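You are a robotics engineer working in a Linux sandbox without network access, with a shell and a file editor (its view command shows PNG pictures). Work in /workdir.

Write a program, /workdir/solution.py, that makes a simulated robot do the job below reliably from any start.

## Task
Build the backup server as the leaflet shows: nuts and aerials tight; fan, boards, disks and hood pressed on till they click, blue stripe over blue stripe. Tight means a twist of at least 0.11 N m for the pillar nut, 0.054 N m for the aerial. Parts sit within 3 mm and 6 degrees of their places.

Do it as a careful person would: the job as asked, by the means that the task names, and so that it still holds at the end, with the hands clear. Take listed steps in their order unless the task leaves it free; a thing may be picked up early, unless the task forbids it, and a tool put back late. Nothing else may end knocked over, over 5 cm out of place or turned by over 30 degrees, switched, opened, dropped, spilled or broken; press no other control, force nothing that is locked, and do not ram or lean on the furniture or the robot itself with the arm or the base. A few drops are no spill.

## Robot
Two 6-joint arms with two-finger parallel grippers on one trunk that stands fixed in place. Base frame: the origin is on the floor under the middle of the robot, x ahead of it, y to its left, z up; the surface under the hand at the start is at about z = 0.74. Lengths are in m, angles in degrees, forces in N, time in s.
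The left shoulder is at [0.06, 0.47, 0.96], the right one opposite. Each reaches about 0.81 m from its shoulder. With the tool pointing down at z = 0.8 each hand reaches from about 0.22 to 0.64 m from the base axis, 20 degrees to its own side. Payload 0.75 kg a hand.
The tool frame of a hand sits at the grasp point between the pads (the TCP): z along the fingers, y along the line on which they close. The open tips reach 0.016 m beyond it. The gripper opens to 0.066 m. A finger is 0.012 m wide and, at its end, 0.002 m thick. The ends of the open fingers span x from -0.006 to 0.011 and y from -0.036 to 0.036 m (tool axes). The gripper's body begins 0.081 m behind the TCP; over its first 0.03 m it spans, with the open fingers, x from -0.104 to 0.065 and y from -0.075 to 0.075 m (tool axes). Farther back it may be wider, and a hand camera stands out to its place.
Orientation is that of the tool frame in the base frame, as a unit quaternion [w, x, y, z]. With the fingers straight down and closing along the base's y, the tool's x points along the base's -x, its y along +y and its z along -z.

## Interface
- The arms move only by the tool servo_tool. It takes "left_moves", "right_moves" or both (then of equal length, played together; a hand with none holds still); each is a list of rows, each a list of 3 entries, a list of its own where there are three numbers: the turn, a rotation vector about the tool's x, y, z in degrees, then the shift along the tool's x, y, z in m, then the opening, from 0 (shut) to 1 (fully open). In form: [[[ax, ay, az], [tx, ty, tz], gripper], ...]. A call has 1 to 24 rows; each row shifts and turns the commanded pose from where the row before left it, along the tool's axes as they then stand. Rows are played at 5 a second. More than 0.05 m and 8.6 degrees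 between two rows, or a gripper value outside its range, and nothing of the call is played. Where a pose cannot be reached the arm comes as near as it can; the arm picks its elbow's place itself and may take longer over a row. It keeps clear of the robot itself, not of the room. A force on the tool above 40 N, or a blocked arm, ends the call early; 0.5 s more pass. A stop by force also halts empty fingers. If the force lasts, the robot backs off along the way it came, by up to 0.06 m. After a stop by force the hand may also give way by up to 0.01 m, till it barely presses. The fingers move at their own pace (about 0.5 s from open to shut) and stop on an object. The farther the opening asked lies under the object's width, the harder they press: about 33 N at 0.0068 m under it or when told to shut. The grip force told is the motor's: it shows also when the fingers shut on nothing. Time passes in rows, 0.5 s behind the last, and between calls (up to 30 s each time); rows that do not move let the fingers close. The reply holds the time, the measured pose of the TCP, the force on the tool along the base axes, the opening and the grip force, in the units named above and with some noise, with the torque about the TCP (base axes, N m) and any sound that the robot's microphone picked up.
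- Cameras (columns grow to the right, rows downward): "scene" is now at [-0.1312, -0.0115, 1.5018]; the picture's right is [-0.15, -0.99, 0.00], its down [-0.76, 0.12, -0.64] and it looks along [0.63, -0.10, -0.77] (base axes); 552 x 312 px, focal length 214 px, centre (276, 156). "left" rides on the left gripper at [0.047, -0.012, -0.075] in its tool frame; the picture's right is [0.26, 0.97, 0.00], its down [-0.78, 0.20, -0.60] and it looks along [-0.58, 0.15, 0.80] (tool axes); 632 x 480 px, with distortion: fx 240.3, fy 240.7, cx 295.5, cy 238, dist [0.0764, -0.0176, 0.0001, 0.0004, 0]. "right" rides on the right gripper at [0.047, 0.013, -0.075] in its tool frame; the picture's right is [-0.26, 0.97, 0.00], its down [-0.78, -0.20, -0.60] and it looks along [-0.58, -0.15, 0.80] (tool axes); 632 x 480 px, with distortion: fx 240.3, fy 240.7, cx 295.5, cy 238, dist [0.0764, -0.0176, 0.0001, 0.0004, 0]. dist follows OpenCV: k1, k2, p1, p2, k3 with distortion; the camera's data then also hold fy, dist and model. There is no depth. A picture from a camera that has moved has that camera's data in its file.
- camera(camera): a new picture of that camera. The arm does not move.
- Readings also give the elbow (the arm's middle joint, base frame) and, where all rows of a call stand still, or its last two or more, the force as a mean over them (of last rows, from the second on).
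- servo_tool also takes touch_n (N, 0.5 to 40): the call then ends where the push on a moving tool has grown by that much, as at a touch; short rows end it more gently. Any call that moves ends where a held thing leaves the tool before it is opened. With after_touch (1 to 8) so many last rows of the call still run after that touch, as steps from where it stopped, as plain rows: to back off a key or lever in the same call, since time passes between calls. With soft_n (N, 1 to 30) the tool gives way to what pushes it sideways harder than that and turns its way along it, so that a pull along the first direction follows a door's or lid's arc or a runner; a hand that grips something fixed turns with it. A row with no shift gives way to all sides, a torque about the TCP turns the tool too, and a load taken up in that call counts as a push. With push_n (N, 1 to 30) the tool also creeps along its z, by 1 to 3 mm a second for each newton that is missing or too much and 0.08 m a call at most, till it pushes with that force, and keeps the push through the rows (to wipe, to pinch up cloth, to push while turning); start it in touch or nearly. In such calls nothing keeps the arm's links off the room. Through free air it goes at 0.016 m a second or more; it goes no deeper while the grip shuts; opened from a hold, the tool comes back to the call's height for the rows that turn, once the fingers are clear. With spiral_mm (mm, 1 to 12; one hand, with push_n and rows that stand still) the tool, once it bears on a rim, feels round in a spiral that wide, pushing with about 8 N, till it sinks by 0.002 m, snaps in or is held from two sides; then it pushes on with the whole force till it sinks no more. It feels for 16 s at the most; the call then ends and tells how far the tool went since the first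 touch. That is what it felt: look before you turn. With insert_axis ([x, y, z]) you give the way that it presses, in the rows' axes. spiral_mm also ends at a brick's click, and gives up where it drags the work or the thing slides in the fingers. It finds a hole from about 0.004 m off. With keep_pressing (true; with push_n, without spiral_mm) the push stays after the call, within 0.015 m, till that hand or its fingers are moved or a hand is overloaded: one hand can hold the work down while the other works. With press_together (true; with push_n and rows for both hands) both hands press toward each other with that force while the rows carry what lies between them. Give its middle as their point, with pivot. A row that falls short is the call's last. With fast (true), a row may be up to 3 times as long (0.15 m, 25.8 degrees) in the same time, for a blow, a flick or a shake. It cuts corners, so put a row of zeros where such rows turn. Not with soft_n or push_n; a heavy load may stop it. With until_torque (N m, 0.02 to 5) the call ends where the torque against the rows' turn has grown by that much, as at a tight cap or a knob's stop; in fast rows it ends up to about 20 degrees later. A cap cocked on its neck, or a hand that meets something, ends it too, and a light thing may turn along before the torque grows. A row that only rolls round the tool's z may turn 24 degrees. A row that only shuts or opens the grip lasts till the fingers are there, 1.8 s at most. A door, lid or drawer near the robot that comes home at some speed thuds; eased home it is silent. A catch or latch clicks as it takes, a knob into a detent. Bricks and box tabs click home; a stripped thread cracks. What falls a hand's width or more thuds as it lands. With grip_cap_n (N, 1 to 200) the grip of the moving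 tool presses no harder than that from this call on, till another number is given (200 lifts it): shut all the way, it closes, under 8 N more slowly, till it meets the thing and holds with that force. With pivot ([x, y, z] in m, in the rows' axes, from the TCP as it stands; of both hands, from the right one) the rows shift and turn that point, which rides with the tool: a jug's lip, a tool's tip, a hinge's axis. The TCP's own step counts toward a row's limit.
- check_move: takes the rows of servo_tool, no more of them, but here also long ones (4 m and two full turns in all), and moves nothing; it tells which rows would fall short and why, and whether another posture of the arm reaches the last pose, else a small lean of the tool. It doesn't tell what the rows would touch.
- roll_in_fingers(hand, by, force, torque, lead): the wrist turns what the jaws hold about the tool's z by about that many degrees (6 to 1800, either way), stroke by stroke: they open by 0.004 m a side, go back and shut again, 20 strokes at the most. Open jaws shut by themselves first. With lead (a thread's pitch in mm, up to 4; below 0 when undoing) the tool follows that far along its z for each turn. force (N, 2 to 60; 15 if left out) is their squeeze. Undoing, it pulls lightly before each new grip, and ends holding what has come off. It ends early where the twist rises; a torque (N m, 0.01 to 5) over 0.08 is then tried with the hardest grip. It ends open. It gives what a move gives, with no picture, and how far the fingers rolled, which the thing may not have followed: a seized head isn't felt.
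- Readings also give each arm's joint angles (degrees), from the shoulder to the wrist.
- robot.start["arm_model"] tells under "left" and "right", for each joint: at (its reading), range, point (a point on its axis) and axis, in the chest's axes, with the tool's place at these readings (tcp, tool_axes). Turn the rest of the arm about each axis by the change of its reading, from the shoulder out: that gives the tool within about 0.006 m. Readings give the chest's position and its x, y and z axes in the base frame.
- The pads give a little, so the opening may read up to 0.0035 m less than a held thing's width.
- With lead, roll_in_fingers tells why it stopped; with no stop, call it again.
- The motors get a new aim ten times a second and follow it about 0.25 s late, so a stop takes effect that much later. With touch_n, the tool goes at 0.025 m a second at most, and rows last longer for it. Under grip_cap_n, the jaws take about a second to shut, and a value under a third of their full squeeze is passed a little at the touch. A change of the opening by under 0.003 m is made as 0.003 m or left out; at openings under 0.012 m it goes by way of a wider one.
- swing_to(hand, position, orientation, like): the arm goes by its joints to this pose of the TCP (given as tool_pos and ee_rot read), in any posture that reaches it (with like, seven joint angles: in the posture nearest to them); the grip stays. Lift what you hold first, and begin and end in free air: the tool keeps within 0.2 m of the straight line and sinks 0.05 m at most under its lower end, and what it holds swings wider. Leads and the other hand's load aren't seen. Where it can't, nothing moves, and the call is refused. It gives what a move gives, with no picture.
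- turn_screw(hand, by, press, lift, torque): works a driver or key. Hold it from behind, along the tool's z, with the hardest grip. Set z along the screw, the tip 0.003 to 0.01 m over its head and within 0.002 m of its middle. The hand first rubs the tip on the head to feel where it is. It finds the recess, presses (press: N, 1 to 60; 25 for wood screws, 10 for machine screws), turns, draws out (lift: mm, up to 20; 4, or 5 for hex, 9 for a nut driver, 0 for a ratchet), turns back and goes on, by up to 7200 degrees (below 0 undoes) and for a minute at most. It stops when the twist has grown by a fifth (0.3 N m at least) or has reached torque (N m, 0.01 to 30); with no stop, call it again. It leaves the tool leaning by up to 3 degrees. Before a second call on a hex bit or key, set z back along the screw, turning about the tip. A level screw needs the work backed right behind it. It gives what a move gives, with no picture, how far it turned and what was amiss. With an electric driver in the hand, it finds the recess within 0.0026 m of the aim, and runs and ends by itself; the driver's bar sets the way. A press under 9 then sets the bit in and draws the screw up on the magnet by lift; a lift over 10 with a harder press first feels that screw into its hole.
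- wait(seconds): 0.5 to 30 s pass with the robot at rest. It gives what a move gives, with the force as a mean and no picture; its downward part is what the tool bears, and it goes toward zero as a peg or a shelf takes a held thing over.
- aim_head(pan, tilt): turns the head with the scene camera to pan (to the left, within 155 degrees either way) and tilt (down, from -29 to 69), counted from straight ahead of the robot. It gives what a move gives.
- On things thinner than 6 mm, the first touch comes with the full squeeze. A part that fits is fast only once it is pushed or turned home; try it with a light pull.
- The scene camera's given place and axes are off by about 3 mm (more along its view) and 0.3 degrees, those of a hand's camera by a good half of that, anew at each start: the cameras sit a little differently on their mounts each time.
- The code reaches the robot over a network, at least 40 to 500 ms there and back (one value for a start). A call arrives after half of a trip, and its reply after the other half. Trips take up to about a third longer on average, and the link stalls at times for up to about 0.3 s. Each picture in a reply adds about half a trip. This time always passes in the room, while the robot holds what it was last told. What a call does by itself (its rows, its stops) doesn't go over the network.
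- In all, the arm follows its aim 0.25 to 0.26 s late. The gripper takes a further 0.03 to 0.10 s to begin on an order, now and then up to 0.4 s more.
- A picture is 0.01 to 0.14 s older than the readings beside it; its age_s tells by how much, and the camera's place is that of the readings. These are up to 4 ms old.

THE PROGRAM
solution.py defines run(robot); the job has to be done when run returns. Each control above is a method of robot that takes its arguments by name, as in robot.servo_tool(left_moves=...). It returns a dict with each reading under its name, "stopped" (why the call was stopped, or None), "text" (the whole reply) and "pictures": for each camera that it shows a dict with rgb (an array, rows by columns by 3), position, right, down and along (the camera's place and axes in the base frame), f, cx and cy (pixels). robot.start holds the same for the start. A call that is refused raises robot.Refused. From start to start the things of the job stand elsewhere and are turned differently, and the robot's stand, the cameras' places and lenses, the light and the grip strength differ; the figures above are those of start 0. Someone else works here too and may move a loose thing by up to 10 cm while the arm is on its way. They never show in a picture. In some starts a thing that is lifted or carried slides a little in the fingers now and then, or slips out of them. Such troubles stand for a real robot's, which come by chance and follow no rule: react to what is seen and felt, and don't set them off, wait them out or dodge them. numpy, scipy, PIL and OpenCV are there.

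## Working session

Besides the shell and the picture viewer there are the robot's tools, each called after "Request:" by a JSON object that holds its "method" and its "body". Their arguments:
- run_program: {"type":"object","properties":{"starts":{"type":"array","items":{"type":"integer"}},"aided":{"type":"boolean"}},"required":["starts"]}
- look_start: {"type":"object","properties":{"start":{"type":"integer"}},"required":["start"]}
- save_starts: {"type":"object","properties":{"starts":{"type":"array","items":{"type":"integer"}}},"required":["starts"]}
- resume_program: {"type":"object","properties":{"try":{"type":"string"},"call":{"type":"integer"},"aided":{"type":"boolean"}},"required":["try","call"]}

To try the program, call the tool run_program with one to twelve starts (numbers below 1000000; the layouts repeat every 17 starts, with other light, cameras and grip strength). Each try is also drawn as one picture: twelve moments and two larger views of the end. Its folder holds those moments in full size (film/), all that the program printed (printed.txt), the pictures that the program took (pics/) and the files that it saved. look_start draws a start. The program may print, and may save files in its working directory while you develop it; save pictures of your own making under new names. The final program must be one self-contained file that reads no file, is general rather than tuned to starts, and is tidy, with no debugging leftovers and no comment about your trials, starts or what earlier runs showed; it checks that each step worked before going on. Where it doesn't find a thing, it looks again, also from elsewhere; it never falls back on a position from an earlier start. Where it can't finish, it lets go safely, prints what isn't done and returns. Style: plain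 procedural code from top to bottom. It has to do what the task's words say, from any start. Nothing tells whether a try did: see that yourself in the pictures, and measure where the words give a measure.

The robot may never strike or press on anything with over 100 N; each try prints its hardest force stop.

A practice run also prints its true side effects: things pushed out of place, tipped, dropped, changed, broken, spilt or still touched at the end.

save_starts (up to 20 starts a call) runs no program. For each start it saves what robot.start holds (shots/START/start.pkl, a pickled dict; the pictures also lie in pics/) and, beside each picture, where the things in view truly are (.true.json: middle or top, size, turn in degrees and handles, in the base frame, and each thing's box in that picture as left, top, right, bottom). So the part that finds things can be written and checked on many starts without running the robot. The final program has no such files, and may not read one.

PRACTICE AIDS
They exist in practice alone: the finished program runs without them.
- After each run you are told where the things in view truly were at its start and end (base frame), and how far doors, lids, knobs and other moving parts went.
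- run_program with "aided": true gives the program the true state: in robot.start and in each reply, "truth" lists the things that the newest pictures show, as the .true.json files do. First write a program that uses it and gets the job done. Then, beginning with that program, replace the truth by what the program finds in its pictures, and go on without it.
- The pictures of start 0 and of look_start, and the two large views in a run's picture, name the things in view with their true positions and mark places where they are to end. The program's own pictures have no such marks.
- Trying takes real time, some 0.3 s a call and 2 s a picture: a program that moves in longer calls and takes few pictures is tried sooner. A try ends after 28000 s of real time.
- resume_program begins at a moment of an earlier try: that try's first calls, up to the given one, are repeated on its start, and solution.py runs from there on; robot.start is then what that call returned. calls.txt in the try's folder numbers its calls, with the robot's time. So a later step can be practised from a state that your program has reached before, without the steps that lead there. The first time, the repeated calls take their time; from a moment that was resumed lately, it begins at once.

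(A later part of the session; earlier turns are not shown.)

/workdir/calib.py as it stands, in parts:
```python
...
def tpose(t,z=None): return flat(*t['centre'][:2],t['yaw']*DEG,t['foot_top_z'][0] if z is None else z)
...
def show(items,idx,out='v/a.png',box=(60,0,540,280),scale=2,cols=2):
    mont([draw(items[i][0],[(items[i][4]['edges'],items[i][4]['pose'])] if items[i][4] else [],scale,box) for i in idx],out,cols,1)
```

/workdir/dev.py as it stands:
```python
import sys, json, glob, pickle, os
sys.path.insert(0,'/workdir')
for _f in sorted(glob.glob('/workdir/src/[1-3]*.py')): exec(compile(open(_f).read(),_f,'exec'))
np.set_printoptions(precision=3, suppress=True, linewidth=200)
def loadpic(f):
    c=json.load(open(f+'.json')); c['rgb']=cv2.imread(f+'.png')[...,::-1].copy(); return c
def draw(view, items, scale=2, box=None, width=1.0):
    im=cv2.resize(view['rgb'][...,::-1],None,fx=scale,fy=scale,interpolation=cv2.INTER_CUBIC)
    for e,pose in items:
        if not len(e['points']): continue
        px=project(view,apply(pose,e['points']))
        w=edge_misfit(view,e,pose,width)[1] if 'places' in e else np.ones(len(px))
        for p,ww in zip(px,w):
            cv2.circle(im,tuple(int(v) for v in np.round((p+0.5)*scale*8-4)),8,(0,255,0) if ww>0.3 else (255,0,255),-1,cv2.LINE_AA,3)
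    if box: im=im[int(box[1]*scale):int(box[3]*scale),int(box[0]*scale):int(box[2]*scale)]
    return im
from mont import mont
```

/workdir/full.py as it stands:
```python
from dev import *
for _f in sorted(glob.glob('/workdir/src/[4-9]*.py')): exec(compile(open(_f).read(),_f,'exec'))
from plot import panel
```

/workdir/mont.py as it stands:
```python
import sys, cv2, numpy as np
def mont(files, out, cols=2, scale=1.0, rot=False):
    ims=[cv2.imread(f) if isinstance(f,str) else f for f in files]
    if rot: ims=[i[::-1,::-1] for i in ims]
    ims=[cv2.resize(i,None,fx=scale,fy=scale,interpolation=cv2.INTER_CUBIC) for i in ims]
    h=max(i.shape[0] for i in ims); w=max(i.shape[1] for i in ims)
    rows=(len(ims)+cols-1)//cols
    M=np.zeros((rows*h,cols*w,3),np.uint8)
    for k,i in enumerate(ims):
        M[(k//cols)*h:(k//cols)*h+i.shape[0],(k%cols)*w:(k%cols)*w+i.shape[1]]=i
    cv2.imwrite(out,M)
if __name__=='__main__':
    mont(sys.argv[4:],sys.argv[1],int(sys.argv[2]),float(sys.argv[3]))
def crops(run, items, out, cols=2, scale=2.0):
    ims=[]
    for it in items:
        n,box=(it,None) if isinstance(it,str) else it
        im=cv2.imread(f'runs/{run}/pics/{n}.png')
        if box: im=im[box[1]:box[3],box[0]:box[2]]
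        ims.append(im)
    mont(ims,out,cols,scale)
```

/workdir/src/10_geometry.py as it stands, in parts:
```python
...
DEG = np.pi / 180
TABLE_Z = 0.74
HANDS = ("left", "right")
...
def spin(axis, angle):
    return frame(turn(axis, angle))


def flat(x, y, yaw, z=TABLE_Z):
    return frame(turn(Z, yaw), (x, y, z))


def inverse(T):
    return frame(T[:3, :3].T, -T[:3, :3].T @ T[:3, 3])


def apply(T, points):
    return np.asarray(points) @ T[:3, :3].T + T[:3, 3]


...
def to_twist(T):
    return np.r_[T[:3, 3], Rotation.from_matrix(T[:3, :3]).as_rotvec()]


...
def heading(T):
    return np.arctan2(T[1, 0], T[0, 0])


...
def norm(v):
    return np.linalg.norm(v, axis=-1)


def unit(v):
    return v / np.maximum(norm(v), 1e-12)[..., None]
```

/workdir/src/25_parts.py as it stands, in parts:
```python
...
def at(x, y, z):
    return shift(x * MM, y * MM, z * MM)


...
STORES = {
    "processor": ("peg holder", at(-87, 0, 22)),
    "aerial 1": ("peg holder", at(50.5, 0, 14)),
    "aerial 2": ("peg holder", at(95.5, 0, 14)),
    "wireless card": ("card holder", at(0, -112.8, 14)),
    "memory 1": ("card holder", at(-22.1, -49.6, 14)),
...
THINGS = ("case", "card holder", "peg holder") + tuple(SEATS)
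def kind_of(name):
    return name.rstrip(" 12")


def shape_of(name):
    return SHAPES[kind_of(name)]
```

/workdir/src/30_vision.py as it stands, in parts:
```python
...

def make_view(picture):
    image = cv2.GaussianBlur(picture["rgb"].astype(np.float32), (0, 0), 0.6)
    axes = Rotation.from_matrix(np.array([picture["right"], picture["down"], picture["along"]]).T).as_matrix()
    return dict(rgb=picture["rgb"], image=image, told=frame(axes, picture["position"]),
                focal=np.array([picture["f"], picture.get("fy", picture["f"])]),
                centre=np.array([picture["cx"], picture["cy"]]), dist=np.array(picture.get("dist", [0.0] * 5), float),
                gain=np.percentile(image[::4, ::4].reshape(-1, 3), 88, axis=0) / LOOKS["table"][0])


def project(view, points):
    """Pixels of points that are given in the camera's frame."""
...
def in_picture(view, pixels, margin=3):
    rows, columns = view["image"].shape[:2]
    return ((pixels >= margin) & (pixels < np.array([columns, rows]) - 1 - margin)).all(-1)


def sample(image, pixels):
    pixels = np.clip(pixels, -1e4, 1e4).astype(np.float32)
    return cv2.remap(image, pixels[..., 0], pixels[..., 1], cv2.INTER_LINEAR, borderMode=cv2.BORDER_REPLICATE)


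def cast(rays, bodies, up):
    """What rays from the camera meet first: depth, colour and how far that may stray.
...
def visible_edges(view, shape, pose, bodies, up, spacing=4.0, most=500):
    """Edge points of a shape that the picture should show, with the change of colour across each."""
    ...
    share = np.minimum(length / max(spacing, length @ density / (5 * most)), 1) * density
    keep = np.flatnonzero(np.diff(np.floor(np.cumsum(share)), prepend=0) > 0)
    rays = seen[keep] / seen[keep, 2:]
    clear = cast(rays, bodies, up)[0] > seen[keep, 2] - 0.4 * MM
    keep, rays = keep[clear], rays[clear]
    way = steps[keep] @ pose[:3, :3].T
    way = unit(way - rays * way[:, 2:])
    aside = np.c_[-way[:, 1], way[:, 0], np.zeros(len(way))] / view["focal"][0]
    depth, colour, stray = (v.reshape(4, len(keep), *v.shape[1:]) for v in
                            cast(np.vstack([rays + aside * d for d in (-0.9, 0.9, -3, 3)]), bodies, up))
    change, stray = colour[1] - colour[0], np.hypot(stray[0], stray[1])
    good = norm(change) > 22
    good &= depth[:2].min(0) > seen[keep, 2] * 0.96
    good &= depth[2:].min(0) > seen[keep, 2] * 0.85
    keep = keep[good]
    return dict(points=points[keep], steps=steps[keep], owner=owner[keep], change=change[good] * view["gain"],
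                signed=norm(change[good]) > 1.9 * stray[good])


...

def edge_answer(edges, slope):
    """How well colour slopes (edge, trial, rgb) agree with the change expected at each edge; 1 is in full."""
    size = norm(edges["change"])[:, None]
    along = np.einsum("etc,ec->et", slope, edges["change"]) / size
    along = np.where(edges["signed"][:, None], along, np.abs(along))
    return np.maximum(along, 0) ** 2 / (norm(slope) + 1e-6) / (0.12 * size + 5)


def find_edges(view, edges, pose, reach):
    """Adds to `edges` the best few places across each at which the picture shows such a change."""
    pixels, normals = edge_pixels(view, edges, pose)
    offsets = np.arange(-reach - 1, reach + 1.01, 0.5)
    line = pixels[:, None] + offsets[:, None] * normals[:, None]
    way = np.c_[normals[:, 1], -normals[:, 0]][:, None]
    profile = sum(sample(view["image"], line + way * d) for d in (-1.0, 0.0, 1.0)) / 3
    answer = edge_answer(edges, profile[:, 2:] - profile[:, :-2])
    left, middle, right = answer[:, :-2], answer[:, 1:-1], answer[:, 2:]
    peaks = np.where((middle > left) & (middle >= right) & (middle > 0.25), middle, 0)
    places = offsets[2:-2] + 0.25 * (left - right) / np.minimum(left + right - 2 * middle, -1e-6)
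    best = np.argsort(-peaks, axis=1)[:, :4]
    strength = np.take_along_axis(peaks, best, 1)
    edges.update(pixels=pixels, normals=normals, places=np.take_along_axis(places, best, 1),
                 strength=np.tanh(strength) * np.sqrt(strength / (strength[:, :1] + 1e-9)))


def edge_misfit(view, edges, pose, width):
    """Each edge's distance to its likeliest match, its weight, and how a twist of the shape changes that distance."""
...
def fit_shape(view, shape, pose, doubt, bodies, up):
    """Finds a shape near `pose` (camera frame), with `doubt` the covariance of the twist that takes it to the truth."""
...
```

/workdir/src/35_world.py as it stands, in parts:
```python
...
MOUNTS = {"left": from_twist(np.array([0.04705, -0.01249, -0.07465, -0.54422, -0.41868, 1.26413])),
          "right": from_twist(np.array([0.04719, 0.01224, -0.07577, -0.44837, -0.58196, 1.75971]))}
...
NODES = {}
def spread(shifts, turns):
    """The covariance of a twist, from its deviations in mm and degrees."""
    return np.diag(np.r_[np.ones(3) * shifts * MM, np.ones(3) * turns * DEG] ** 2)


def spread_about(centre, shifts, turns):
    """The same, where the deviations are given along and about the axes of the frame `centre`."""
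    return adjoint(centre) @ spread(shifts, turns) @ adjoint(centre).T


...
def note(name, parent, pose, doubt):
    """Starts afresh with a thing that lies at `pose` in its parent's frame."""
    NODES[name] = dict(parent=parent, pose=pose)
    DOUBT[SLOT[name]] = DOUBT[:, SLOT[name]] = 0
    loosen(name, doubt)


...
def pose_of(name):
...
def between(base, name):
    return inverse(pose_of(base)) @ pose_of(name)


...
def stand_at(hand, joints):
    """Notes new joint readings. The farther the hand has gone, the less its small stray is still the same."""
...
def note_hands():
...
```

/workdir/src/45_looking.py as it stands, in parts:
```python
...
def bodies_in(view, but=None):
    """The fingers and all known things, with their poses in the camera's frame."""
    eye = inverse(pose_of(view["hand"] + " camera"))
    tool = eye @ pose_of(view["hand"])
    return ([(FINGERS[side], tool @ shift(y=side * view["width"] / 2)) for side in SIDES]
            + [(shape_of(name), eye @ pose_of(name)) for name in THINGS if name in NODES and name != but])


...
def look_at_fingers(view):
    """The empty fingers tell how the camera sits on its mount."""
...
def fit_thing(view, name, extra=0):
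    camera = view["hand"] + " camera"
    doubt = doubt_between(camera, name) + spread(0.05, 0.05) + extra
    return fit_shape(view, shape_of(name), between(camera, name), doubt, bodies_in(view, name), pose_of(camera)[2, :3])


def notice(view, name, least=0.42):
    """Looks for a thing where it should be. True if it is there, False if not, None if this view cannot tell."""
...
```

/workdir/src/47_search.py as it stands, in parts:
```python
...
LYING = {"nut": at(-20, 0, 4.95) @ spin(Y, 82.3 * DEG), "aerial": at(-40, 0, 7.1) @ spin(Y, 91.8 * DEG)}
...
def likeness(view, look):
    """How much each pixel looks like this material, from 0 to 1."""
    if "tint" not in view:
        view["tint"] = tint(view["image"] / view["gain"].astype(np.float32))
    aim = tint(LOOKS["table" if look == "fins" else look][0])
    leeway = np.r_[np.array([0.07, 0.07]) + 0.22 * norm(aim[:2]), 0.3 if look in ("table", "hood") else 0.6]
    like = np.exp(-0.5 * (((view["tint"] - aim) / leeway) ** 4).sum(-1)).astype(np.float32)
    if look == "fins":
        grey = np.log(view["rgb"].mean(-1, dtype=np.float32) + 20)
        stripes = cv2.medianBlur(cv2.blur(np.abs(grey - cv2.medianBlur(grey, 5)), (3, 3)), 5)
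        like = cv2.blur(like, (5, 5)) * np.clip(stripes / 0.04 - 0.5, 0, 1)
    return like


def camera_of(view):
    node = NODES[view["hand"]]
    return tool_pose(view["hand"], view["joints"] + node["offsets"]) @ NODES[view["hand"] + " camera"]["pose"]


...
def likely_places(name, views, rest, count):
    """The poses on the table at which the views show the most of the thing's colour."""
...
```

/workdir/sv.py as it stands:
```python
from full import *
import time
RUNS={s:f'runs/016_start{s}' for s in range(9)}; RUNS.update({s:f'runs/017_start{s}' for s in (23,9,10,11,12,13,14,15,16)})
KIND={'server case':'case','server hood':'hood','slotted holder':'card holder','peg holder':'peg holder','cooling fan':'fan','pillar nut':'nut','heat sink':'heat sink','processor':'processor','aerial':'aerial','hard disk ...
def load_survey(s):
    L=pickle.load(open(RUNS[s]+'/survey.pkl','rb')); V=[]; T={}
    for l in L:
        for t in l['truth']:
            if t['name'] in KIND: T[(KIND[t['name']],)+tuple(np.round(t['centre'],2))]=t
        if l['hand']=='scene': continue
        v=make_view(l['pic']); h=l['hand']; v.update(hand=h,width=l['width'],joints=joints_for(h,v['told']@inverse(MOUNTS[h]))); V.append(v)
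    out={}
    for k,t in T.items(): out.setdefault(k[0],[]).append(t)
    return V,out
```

View /workdir/v/a.png

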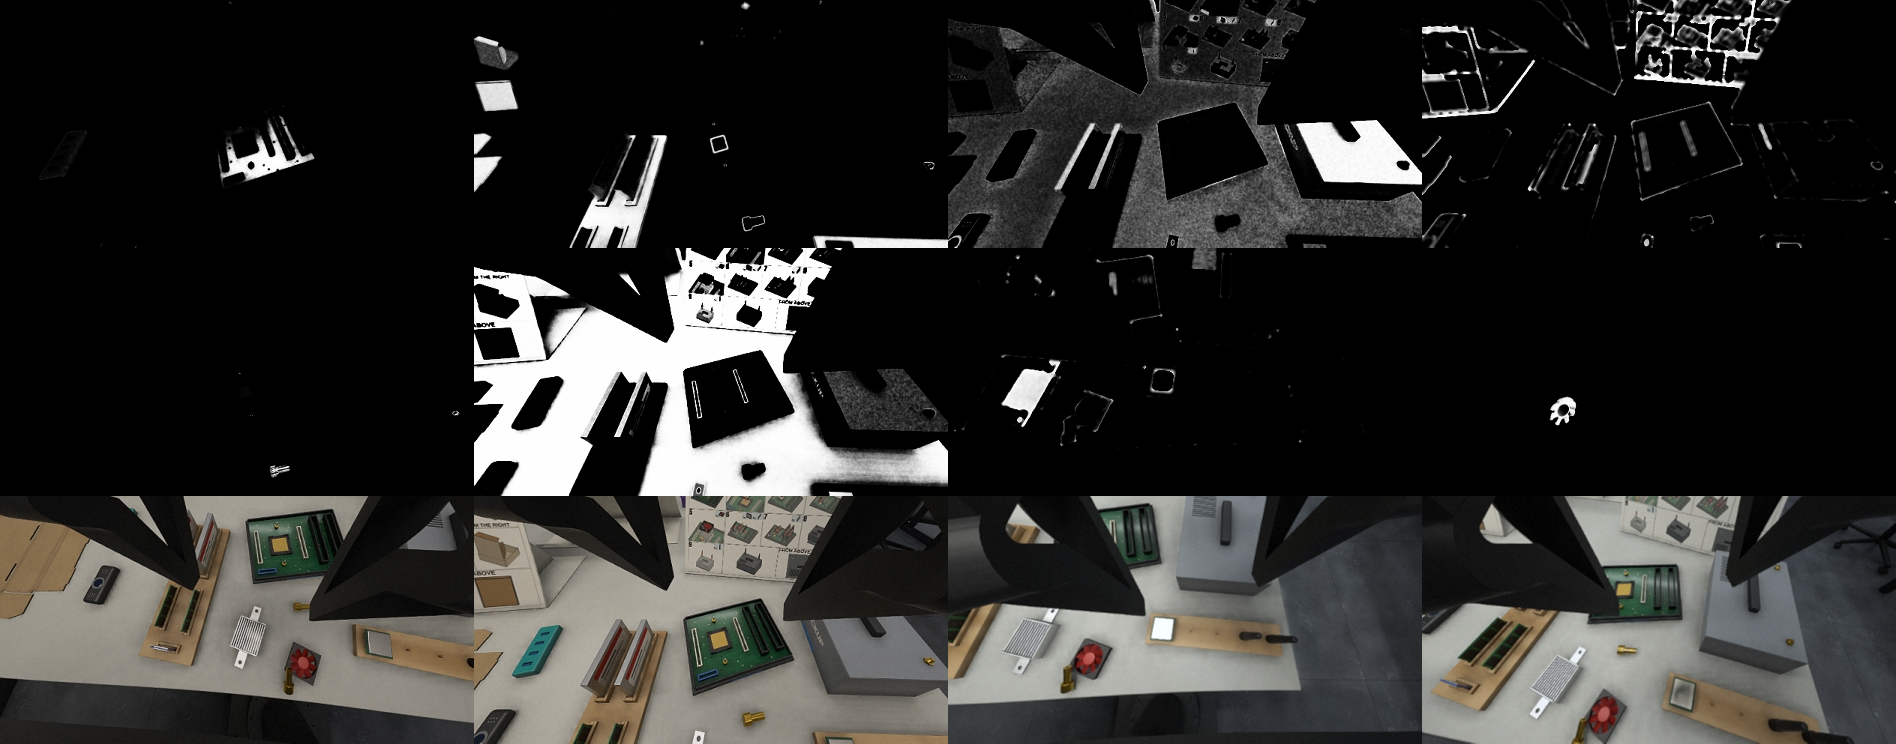

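```bash
cd /workdir && python3 - <<'E'
s=open('/workdir/src/47_search.py').read()
a=s.index('    leeway = '); b=s.index('    if look == "fins":')
s=s[:a]+'''    colour, strength = view["tint"][..., :2], norm(aim[:2])
    if strength < 0.2:
        off = (view["tint"] - aim) / (0.07 + 0.1 * strength, 0.07 + 0.1 * strength, 0.3 if look in ("table", "hood") else 0.7)
    else:
        along, across = colour @ aim[:2] / strength, colour @ (aim[1], -aim[0]) / strength
        off = np.dstack([np.log(np.maximum(along, 1e-3) / strength) / (0.45 if look == "wood" else 0.75),
                         np.arctan2(across, along) / 0.25, (view["tint"][..., 2] - aim[2]) / 0.8])
    like = np.exp(-0.5 * (np.square(np.square(off))).sum(-1)).astype(np.float32)
'''+s[b:]
s+='''

def recall(view):
    """Puts the hand, in thought, where it was when it took this view."""
    stand_at(view["hand"], view["joints"])
    return view


def family(name):
    return [name] + [part for part in STORES if STORES[part][0] == name and part in NODES and NODES[part]["parent"] == name]


def support(view, name):
    """How many of a thing's edges the view would show, and how many of these it does show."""
    eye = inverse(pose_of(recall(view)["hand"] + " camera"))
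    pose = eye @ pose_of(name)
    edges = visible_edges(view, shape_of(name), pose, bodies_in(view), eye[:3, 2], most=2000)
    if len(edges["points"]) < 5:
        return np.zeros(2)
    find_edges(view, edges, pose, 3)
    weights = edge_misfit(view, edges, pose, 2.0)[1]
    return np.array([len(weights), weights.sum()])


def search(name, views, rest=np.eye(4), count=3):
    """Looks for a thing anywhere on the table and notes it. False if no view shows it."""
    trials = []
    for places in likely_places(name, views, rest, count):
        note(name, None, places[0] @ rest, 0)
        view = max(views, key=lambda v: shown(v, name))
        for place in places:
            loose = kind_of(name) in LYING
            note(name, None, place @ rest, spread_about(inverse(rest), (4, 4, 6 if loose else 0.3), (0.15, 12 if loose else 0.15, 8 if loose or len(places) > 2 else 3)))
            fit = fit_thing(recall(view), name)
            if fit is not None:
                trials.append((fit["share"] * len(fit["edges"]["points"]) / (len(fit["edges"]["points"]) + 8), place, view, fit))
    return trials


def shown(view, name):
    """How large a thing stands in a view, counting only what is not hidden."""
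    eye = inverse(camera_of(view))
    shape = shape_of(name)
    points = apply(eye @ pose_of(name), shape["low"] + (shape["high"] - shape["low"]) * PROBES)
    clear = in_picture(view, project(view, points)) & (points[:, 2] > 0.02)
    clear &= cast(points / points[:, 2:], bodies_in(recall(view), name), eye[:3, 2])[0] > points[:, 2]
    return clear.mean() ** 2 * max(-unit(points.mean(0)) @ eye[:3, 2], 0) / norm(points.mean(0))


PROBES = np.array([(x, y, 0.8) for x in np.linspace(0, 1, 4) for y in np.linspace(0, 1, 4)])
'''
open('/workdir/src/47_search.py','w').write(s)
E
cat > t_search.py <<'E'
from sv import *
def err(name,P,T):
    k=kind_of(name); c=apply(P,(shape_of(name)['low']+shape_of(name)['high'])/2)
    t=min(T[k],key=lambda t:norm(t['centre'][:2]-c[:2])); sym={'fan':90,'heat sink':180,'nut':360}.get(k,360)
    dy=(heading(P)/DEG-t['yaw']+sym/2)%sym-sym/2
    return np.round((c-t['centre'])*1000,0).astype(int).tolist(),round(dy)
if __name__=='__main__':
  for s in map(int,sys.argv[1:]):
    V,T=load_survey(s); note_hands(); t0=time.time()
    for h in HANDS: look_at_fingers(recall([v for v in V if v['hand']==h][0]))
    for name in ('case','hood','card holder','peg holder','fan','heat sink','nut 1','nut 2'):
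        rest=LYING.get(kind_of(name),np.eye(4)); t1=time.time()
        tr=search(name,V,rest); tr.sort(key=lambda t:-t[0])
        sh,place,v,fit=tr[0]
        loose=kind_of(name) in LYING
        P=pose_of(recall(v)['hand']+' camera')@fit['pose']
        note(name,None,place@rest,spread_about(inverse(rest),(4,4,6 if loose else .3),(.15,12 if loose else .15,8)))
        r=[notice(recall(w),name) for w in [v]+[w for w in V if w is not v]]
        print(s,name,[round(t[0],2) for t in tr[:5]],''.join({None:'.',True:'+',False:'x'}[x] for x in r),err(name,pose_of(name),T),round(time.time()-t1,1))
    print([np.round(NODES[h]['offsets']/DEG,1) for h in HANDS],[np.round(to_twist(inverse(MOUNTS[h])@NODES[h+' camera']['pose'])[:3]*1000,1) for h in HANDS])
E
python3 t_search.py 9 10 23
```

```text
9 case [np.float64(0.66), np.float64(0.66), np.float64(0.63), np.float64(0.34), np.float64(0.3)] +++++++ ([-2, -3, -1], 0) 2.0
9 hood [np.float64(0.47), np.float64(0.32), np.float64(0.26), np.float64(0.19), np.float64(0.18)] +.+..++ ([-2, -3, 0], 0) 0.7
9 card holder [np.float64(0.5), np.float64(0.4), np.float64(0.32), np.float64(0.31), np.float64(0.28)] +++x+++ ([-1, -3, 0], 0) 0.8
9 peg holder [np.float64(0.25), np.float64(0.25), np.float64(0.19), np.float64(0.19), np.float64(0.17)] x+x.+x. ([-3, 1, 0], 0) 0.6
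9 fan [np.float64(0.55), np.float64(0.54), np.float64(0.54), np.float64(0.23), np.float64(0.03)] +..+++. ([-3, -2, 0], 0) 0.4
9 heat sink [np.float64(0.85), np.float64(0.85), np.float64(0.84), np.float64(0.42), np.float64(0.35)] ++.+++. ([-2, -2, 0], 0) 1.5
9 nut 1 [np.float64(0.52), np.float64(0.48), np.float64(0.3), np.float64(0.27)] +..+++. ([-3, -2, -2], 170) 0.4
9 nut 2 [np.float64(0.49), np.float64(0.31)] ++.+.+. ([-2, -3, -3], -105) 0.3
[array([-0.5,  0. , -0. ,  0.1, -0.1, -4.4]), array([ 1. , -0.3, -0.6, -1.6,  0.4,  2.6])] [array([-0.5,  0.7, -2.5]), array([-1.3, -3.2,  2.2])]
10 case [np.float64(0.6), np.float64(0.28), np.float64(0.14), np.float64(0.14), np.float64(0.14)] +++++++ ([-1, 0, -1], 0) 2.1
10 hood [np.float64(0.61), np.float64(0.44), np.float64(0.38), np.float64(0.33), np.float64(0.22)] ++x..++ ([2, 0, 0], 1) 1.0
10 card holder [np.float64(0.35), np.float64(0.22), np.float64(0.2), np.float64(0.14), np.float64(0.06)] xxxx+++ ([-2, 1, 0], 1) 1.1
10 peg holder [np.float64(0.41), np.float64(0.41), np.float64(0.31), np.float64(0.31), np.float64(0.3)] ++..... ([0, 1, 0], 180) 0.8
10 fan [np.float64(0.59), np.float64(0.57), np.float64(0.56), np.float64(0.52), np.float64(0.12)] +..+++. ([-1, 0, 0], 0) 0.5
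10 heat sink [np.float64(0.61), np.float64(0.6), np.float64(0.6), np.float64(0.26), np.float64(0.24)] +..+++. ([0, 0, 0], 1) 1.7
10 nut 1 [np.float64(0.57), np.float64(0.48), np.float64(0.35), np.float64(0.3)] +...... ([0, -2, -5], -105) 0.4
10 nut 2 [np.float64(0.47), np.float64(0.35)] +....++ ([0, 2, 1], -1) 0.4
[array([-0.5,  0.1, -0.1,  1.6, -0. , -1.2]), array([ 1.7,  0.3, -0.2, -3.7, -0.6, -4.4])] [array([ 0. , -0.3, -4.7]), array([ 1.3, -0. ,  1.6])]
23 case [np.float64(0.6), np.float64(0.59), np.float64(0.53), np.float64(0.29), np.float64(0.29)] +++.+++ ([-2, -6, -1], -1) 2.1
23 hood [np.float64(0.67), np.float64(0.38), np.float64(0.04), np.float64(0.04), np.float64(0.03)] +.+..++ ([-4, -6, 0], 0) 0.9
23 card holder [np.float64(0.48), np.float64(0.34), np.float64(0.26), np.float64(0.2), np.float64(0.08)] +++++++ ([2, -6, 0], -1) 0.9
23 peg holder [np.float64(0.57), np.float64(0.57), np.float64(0.44), np.float64(0.44), np.float64(0.43)] ++..++. ([-2, -3, 0], 179) 0.9
23 fan [np.float64(0.6), np.float64(0.59), np.float64(0.59), np.float64(0.3), np.float64(0.09)] +++.++. ([-2, -5, 0], -1) 0.5
23 heat sink [np.float64(0.83), np.float64(0.82), np.float64(0.38), np.float64(0.33), np.float64(0.27)] +..+++. ([1, -5, 0], -1) 1.1
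23 nut 1 [np.float64(0.6), np.float64(0.54), np.float64(0.32), np.float64(0.32)] ++...+. ([-2, -5, -2], 49) 0.3
23 nut 2 [np.float64(0.56), np.float64(0.33)] +..+++. ([0, -4, -2], 127) 0.3
[array([-1.3,  0.1, -0.2,  0.9, -2. , -1.2]), array([-0.2,  0.4, -0.4, -1.5,  2.4,  2.4])] [array([-0.5,  1.4,  2.7]), array([ 0.1, -1.3,  0.3])]
```

```bash
cd /workdir && python3 - <<'E'
s=open('/workdir/src/30_vision.py').read()
a=s.index('    depth, colour, stray = (v.reshape(4'); b=s.index('    keep = keep[good]')
s=s[:a]+'''    depth, colour, stray = (v.reshape(4, len(keep), *v.shape[1:]) for v in
                            cast(np.vstack([rays + aside * d for d in (-0.6, 0.6, -2, 2)]), bodies, up))
    sharp, wide, stray = colour[1] - colour[0], colour[3] - colour[2], np.hypot(stray[0], stray[1])
    change = (sharp + wide) / 2
    good = (norm(sharp) > 22) & (norm(change) > 22) & ((sharp * wide).sum(1) > 0.3 * norm(sharp) ** 2)
    good &= depth[:2].min(0) > seen[keep, 2] * 0.96
    good &= depth[2:].min(0) > seen[keep, 2] * 0.85
'''+s[b:]
open('/workdir/src/30_vision.py','w').write(s)
E
python3 t_search.py 9 10 | sed 's/np.float64//g'
cat > /tmp/z.py <<'E'
import sys; sys.path.insert(0,'/workdir')
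from t_search import *
s=10
V,T=load_survey(s); note_hands()
for h in HANDS: look_at_fingers(recall([v for v in V if v['hand']==h][0]))
for name in ('case','hood','card holder','peg holder','fan','heat sink'):
    note(name,None,tpose(T[name][0]) if 0 else flat(*T[name][0]['centre'][:2],T[name][0]['yaw']*DEG),spread((1,1,.2),(.1,.1,.5)))
for n,(p,P) in STORES.items(): note(n,p,P,spread(.5,.5))
for v in V: 
    for n in ('case','hood','card holder','peg holder','fan','heat sink'): notice(recall(v),n,0.3)
ims=[]
for v in (V[0],V[1],V[3],V[4]):
    F={n:fit_thing(recall(v),n) for n in THINGS if n in NODES}
    print({n:(round(f['share'],2),len(f['edges']['points'])) for n,f in F.items() if f})
    ims.append(draw(v,[(f['edges'],f['pose']) for f in F.values() if f],2,(70,0,560,280)))
mont(ims,'v/a.png',2)
E
python3 /tmp/z.py | sed 's/np.float64//g'
```

```text
9 case [(0.66), (0.65), (0.61), (0.42), (0.39)] ++++++x ([-6, -13, -1], -1) 2.1
9 hood [(0.57), (0.5), (0.26), (0.26), (0.2)] +.+..+x ([-8, -9, 0], -1) 0.8
9 card holder [(0.54), (0.42), (0.33), (0.31), (0.09)] +++++++ ([0, -6, 0], -1) 0.8
9 peg holder [(0.25), (0.24), (0.19), (0.19), (0.17)] x+x.+x. ([-7, -3, 0], 179) 0.6
9 fan [(0.54), (0.53), (0.53), (0.2), (0.04)] +..+++. ([-5, -5, 0], -1) 0.4
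9 heat sink [(0.85), (0.85), (0.47), (0.3), (0.28)] ++.+++. ([-3, -5, 0], -1) 1.5
9 nut 1 [(0.5), (0.48), (0.33), (0.26)] ++.+.+. ([-3, -6, -3], -106) 0.4
9 nut 2 [(0.47), (0.27)] +..+xx. ([-4, -5, -5], 172) 0.4
[array([-0.9,  0.2, -0.3,  0.1, -0.2, -4.3]), array([ 1.1, -0.6, -0.4, -1.7,  1. ,  3.4])] [array([-0.6,  0.8, -2.6]), array([-1.6, -3.6,  2.5])]
10 case [(0.58), (0.28), (0.17), (0.16), (0.15)] +++++++ ([-1, 0, -1], 0) 2.1
10 hood [(0.54), (0.45), (0.3), (0.3), (0.29)] +++..++ ([2, 0, 0], 1) 1.1
10 card holder [(0.47), (0.28), (0.27), (0.19), (0.06)] +xx++++ ([-2, 1, 0], 1) 0.9
10 peg holder [(0.35), (0.34), (0.26), (0.26), (0.22)] x+..... ([1, 2, 0], 0) 0.8
10 fan [(0.58), (0.56), (0.55), (0.55), (0.09)] +..+++. ([-1, -1, 0], 0) 0.5
10 heat sink [(0.73), (0.73), (0.38), (0.35), (0.35)] +..+++. ([0, 0, 0], 1) 1.5
10 nut 1 [(0.58), (0.47), (0.34), (0.29)] +...... ([0, -2, -4], -105) 0.3
10 nut 2 [(0.48), (0.34)] +....++ ([0, 1, 1], -1) 0.3
[array([-0.5, -0. ,  0.1,  1.6, -0.2, -1.2]), array([ 1.7,  0.2, -0.2, -3.8, -0.5, -4.4])] [array([-0.1, -0.4, -4.6]), array([1.4, 0. , 1.5])]
{'case': ((0.53), 381), 'card holder': ((0.51), 282), 'peg holder': ((0.64), 176), 'processor': ((0.51), 127), 'heat sink': ((0.74), 161), 'fan': ((0.57), 121), 'wireless card': ((0.25), 32), 'memory 1': ((0.54), 89), 'memory 2': ((0.48), 80), 'disk 1': ((0.69), 51), 'disk 2': ((0.56), 72), 'hood': ((0.7), 51)}
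{'case': ((0.56), 910), 'card holder': ((0.62), 317), 'disk 1': ((0.76), 111), 'disk 2': ((0.51), 103), 'hood': ((0.59), 261)}
{'case': ((0.5), 204), 'card holder': ((0.53), 215), 'heat sink': ((0.73), 166), 'fan': ((0.53), 138), 'wireless card': ((0.21), 31), 'memory 1': ((0.51), 78), 'memory 2': ((0.56), 87), 'disk 1': ((0.57), 61), 'disk 2': ((0.81), 16)}
{'case': ((0.59), 521), 'card holder': ((0.68), 85), 'peg holder': ((0.37), 165), 'processor': ((0.81), 134), 'heat sink': ((0.76), 160), 'fan': ((0.65), 120), 'wireless card': ((0.46), 26), 'hood': ((0.45), 291), 'aerial 1': ((0.65), 47), 'aerial 2': ((0.68), 58)}
```

View /workdir/v/a.png

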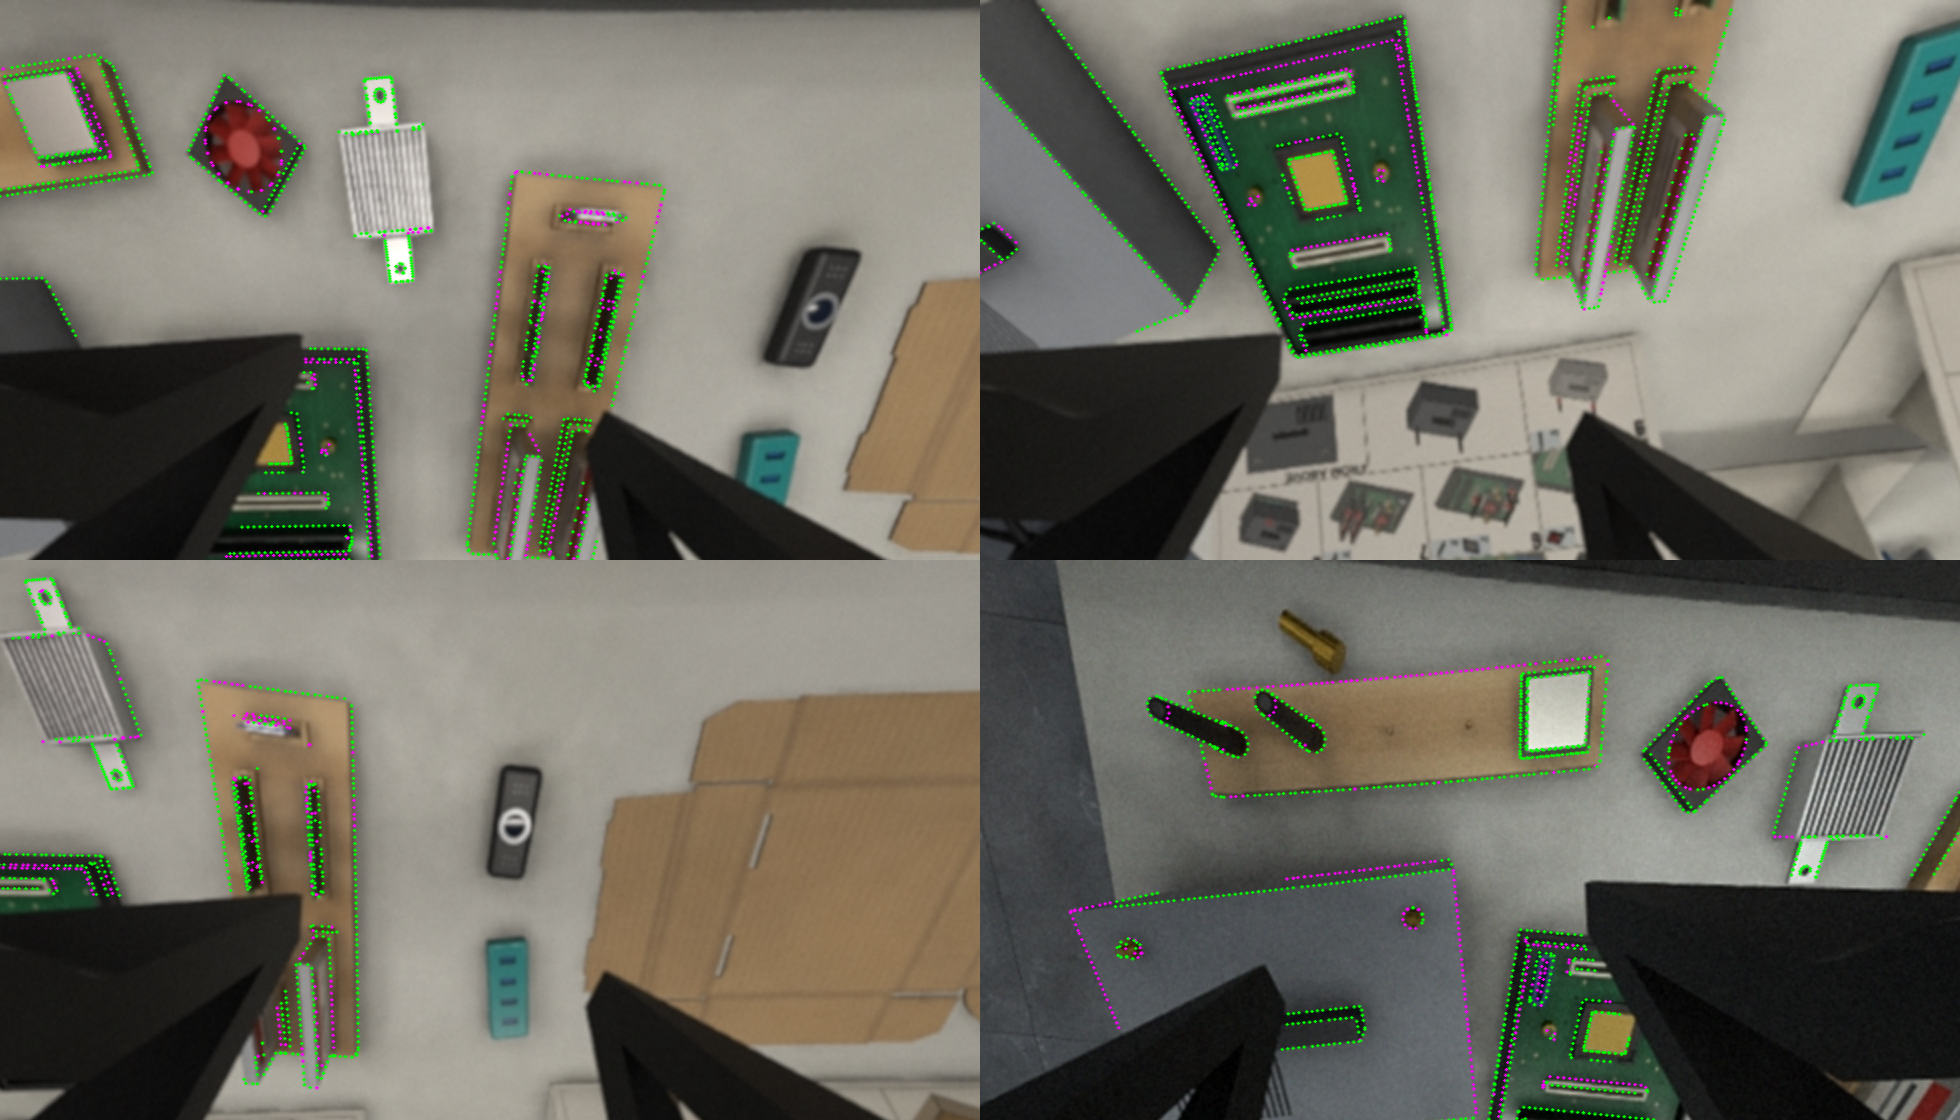

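```bash
cd /workdir && cat > /tmp/z.py <<'E'
import sys; sys.path.insert(0,'/workdir')
from t_search import *
import dev
G=edge_answer.__globals__
def make(wl,wc,k,c):
    M=np.eye(3)*wc+(wl-wc)/3
    M=M.astype(np.float32)
    def edge_answer(edges, slope):
        ch=edges['change']@M; slope=slope@M
        size = norm(ch)[:, None]
        along = np.einsum("etc,ec->et", slope, ch) / size
        along = np.where(edges["signed"][:, None], along, np.abs(along))
        return np.maximum(along, 0) ** 2 / (norm(slope) + 1e-6) / (k * size + c)
    return edge_answer
R={}
opts=[(1,1,.12,5),(.6,1.4,.12,4),(.5,1.5,.08,4),(.5,2,.08,4),(1,1,.08,4)]
for s in (9,10,12,14,23):
    V,T=load_survey(s); note_hands(); G['edge_answer']=make(*opts[0])
    for h in HANDS: look_at_fingers(recall([v for v in V if v['hand']==h][0]))
    N=('case','hood','card holder','peg holder','fan','heat sink')
    for name in N: note(name,None,flat(*T[name][0]['centre'][:2],T[name][0]['yaw']*DEG),spread((.5,.5,.2),(.1,.1,.3)))
    for n,(p,P) in STORES.items(): note(n,p,P,spread(.5,.5))
    for v in V: 
        for n in N: notice(recall(v),n,0.3)
    for v in V:
        for n in N+('processor','aerial 1','memory 1','disk 1'):
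            recall(v); cam=v['hand']+' camera'; B=bodies_in(v,n); up=pose_of(cam)[2,:3]
            for o in opts:
                G['edge_answer']=make(*o)
                for w,off in enumerate((np.eye(4),at(9,14,0)@spin(Z,.2))):
                    f=fit_shape(v,shape_of(n),between(cam,n)@off,spread(1.5,.5),B,up)
                    if f and len(f['edges']['points'])>30: R.setdefault((n,o,w),[]).append(f['share'])
for n in N+('processor','aerial 1','memory 1','disk 1'):
    print(n.ljust(12),' | '.join('%.2f %.2f / %.2f %.2f'%(np.mean(R[n,o,0]),np.percentile(R[n,o,0],10),np.mean(R[n,o,1]),np.percentile(R[n,o,1],90)) for o in opts))
E
time python3 /tmp/z.py
```

```text
case         0.60 0.52 / 0.13 0.16 | 0.57 0.49 / 0.10 0.12 | 0.60 0.49 / 0.10 0.12 | 0.59 0.46 / 0.10 0.12 | 0.64 0.57 / 0.14 0.18
hood         0.66 0.56 / 0.10 0.14 | 0.63 0.53 / 0.09 0.14 | 0.67 0.57 / 0.10 0.15 | 0.67 0.56 / 0.09 0.14 | 0.71 0.63 / 0.12 0.16
card holder  0.72 0.58 / 0.11 0.15 | 0.69 0.54 / 0.08 0.13 | 0.73 0.61 / 0.09 0.14 | 0.72 0.61 / 0.08 0.13 | 0.78 0.65 / 0.13 0.18
peg holder   0.47 0.31 / 0.07 0.15 | 0.56 0.41 / 0.05 0.11 | 0.68 0.56 / 0.06 0.13 | 0.76 0.68 / 0.06 0.13 | 0.55 0.40 / 0.09 0.17
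fan          0.62 0.56 / 0.09 0.15 | 0.66 0.60 / 0.08 0.12 | 0.70 0.64 / 0.09 0.13 | 0.70 0.64 / 0.09 0.13 | 0.66 0.62 / 0.11 0.16
heat sink    0.74 0.67 / 0.26 0.32 | 0.73 0.66 / 0.24 0.30 | 0.74 0.66 / 0.24 0.29 | 0.74 0.66 / 0.24 0.30 | 0.76 0.66 / 0.29 0.35
processor    0.73 0.59 / 0.06 0.15 | 0.69 0.57 / 0.05 0.13 | 0.74 0.64 / 0.06 0.15 | 0.74 0.65 / 0.07 0.15 | 0.78 0.65 / 0.08 0.18
aerial 1     0.64 0.54 / 0.03 0.07 | 0.60 0.50 / 0.02 0.06 | 0.64 0.55 / 0.02 0.07 | 0.62 0.53 / 0.03 0.07 | 0.69 0.61 / 0.04 0.08
memory 1     0.56 0.49 / 0.16 0.22 | 0.55 0.44 / 0.11 0.17 | 0.60 0.50 / 0.12 0.18 | 0.61 0.51 / 0.12 0.18 | 0.60 0.54 / 0.19 0.25
disk 1       0.65 0.50 / 0.17 0.26 | 0.62 0.49 / 0.13 0.21 | 0.65 0.51 / 0.14 0.21 | 0.65 0.52 / 0.14 0.20 | 0.67 0.51 / 0.20 0.28
real	1m13.576s
user	2m6.793s
sys	0m0.700s
```

```bash
cd /workdir && python3 - <<'E'
s=open('/workdir/src/30_vision.py').read()
a=s.index('    size = norm(edges["change"])[:, None]'); b=s.index('def find_edges')
s=s[:a]+'''    change, slope = edges["change"] @ COLOUR_FIRST, slope @ COLOUR_FIRST
    size = norm(change)[:, None]
    along = np.einsum("etc,ec->et", slope, change) / size
    along = np.where(edges["signed"][:, None], along, np.abs(along))
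    return np.maximum(along, 0) ** 2 / (norm(slope) + 1e-6) / (0.075 * size + 4)


'''+s[b:]
s=s.replace('''def make_view(picture):''','''# Shadows change brightness but not colour, so a change of colour counts for more.
COLOUR_FIRST = (1.8 * np.eye(3) - 1.1 / 3).astype(np.float32)


def make_view(picture):''')
open('/workdir/src/30_vision.py','w').write(s)
from sv import *
for s in RUNS:
    L=pickle.load(open(RUNS[s]+'/survey.pkl','rb')); T={}
    for l in L:
        for t in l['truth']:
            if t['name'] not in KIND: T[t['name']+str(round(t['centre'][1],1))]=t
    if s==0:
        for t in T.values():
            if 'pizza' not in t['name']: print(t)
    V,K=load_survey(s)
    far=max(apply(flat(*t['centre'][:2],t['yaw']*DEG),np.array([(i,j,0) for i in(-1,1) for j in (-1,1)])*t['size']/2)[:,0].max() for k in K for t in K[k])
    print(s,[(t['centre'],t['yaw']) for t in T.values() if 'leaflet' in t['name']],round(far,3))
E
```

```text
{'name': 'webcam', 'centre': [0.375, 0.375, 0.749], 'size': [0.074, 0.03, 0.019], 'yaw': -6.0, 'tilt': 0, 'foot_top_z': [0.74, 0.759]}
{'name': 'usb hub', 'centre': [0.505, 0.38, 0.748], 'size': [0.09, 0.034, 0.017], 'yaw': 5.0, 'tilt': 0, 'foot_top_z': [0.74, 0.757]}
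0 [] 0.596
1 [] 0.645
2 [] 0.698
3 [] 0.649
4 [] 0.639
5 [] 0.685
6 [([0.68, 0.068, 0.873], -89.0)] 0.545
7 [] 0.649
8 [([0.779, 0.115, 0.873], -88.0)] 0.639
23 [([0.68, 0.068, 0.873], -89.0)] 0.545
9 [] 0.578
10 [([0.684, 0.037, 0.873], -89.0)] 0.55
11 [] 0.603
12 [] 0.586
13 [] 0.651
14 [] 0.636
15 [] 0.651
16 [] 0.571
```

```bash
cd /workdir && cat > /tmp/z.py <<'E'
import sys; sys.path.insert(0,'/workdir')
from sv import *
L=pickle.load(open(RUNS[6]+'/survey.pkl','rb'))
print([t for l in L for t in l['truth'] if t['name']=='leaflet'][0])
ims=[]
for s in (23,13,2,9):
    V,T=load_survey(s); note_hands()
    for h in HANDS: look_at_fingers(recall([v for v in V if v['hand']==h][0]))
    N=('case','hood','card holder','peg holder','fan','heat sink')
    for name in N: note(name,None,flat(*T[name][0]['centre'][:2],T[name][0]['yaw']*DEG),spread((.5,.5,.2),(.1,.1,.3)))
    for v in V: 
        for n in N: notice(recall(v),n,0.4)
    pts=np.dstack([CELLS+(0.05,0),np.full(CELLS.shape[:2],TABLE_Z)]); best=np.zeros(CELLS.shape[:2]+(3,))
    for v in V:
        seen=apply(inverse(camera_of(v)),pts); px=project(v,seen); im=sample(v['image']/v['gain'].astype(np.float32),px)*in_picture(v,px)[...,None]
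        best=np.where(im.sum(2,keepdims=True)>best.sum(2,keepdims=True),im,best)
    im=cv2.resize(np.clip(best,0,255).astype(np.uint8)[::-1,::-1,::-1],None,fx=2.5,fy=2.5)
    for x in (0.2,0.3,0.4,0.5,0.6,0.7):
        r=int((CELLS[-1,0,0]+0.05-x)/CELL*2.5); cv2.line(im,(0,r),(2000,r),(0,0,255),1); cv2.putText(im,str(x),(0,r),0,0.6,(0,0,255))
    ims.append(im)
mont(ims,'v/a.png',2)
E
python3 /tmp/z.py
```

```text
{'name': 'leaflet', 'centre': [0.68, 0.068, 0.873], 'size': [0.42, 0.193, 0.265], 'yaw': -89.0, 'tilt': 0, 'foot_top_z': [0.74, 1.005]}
```

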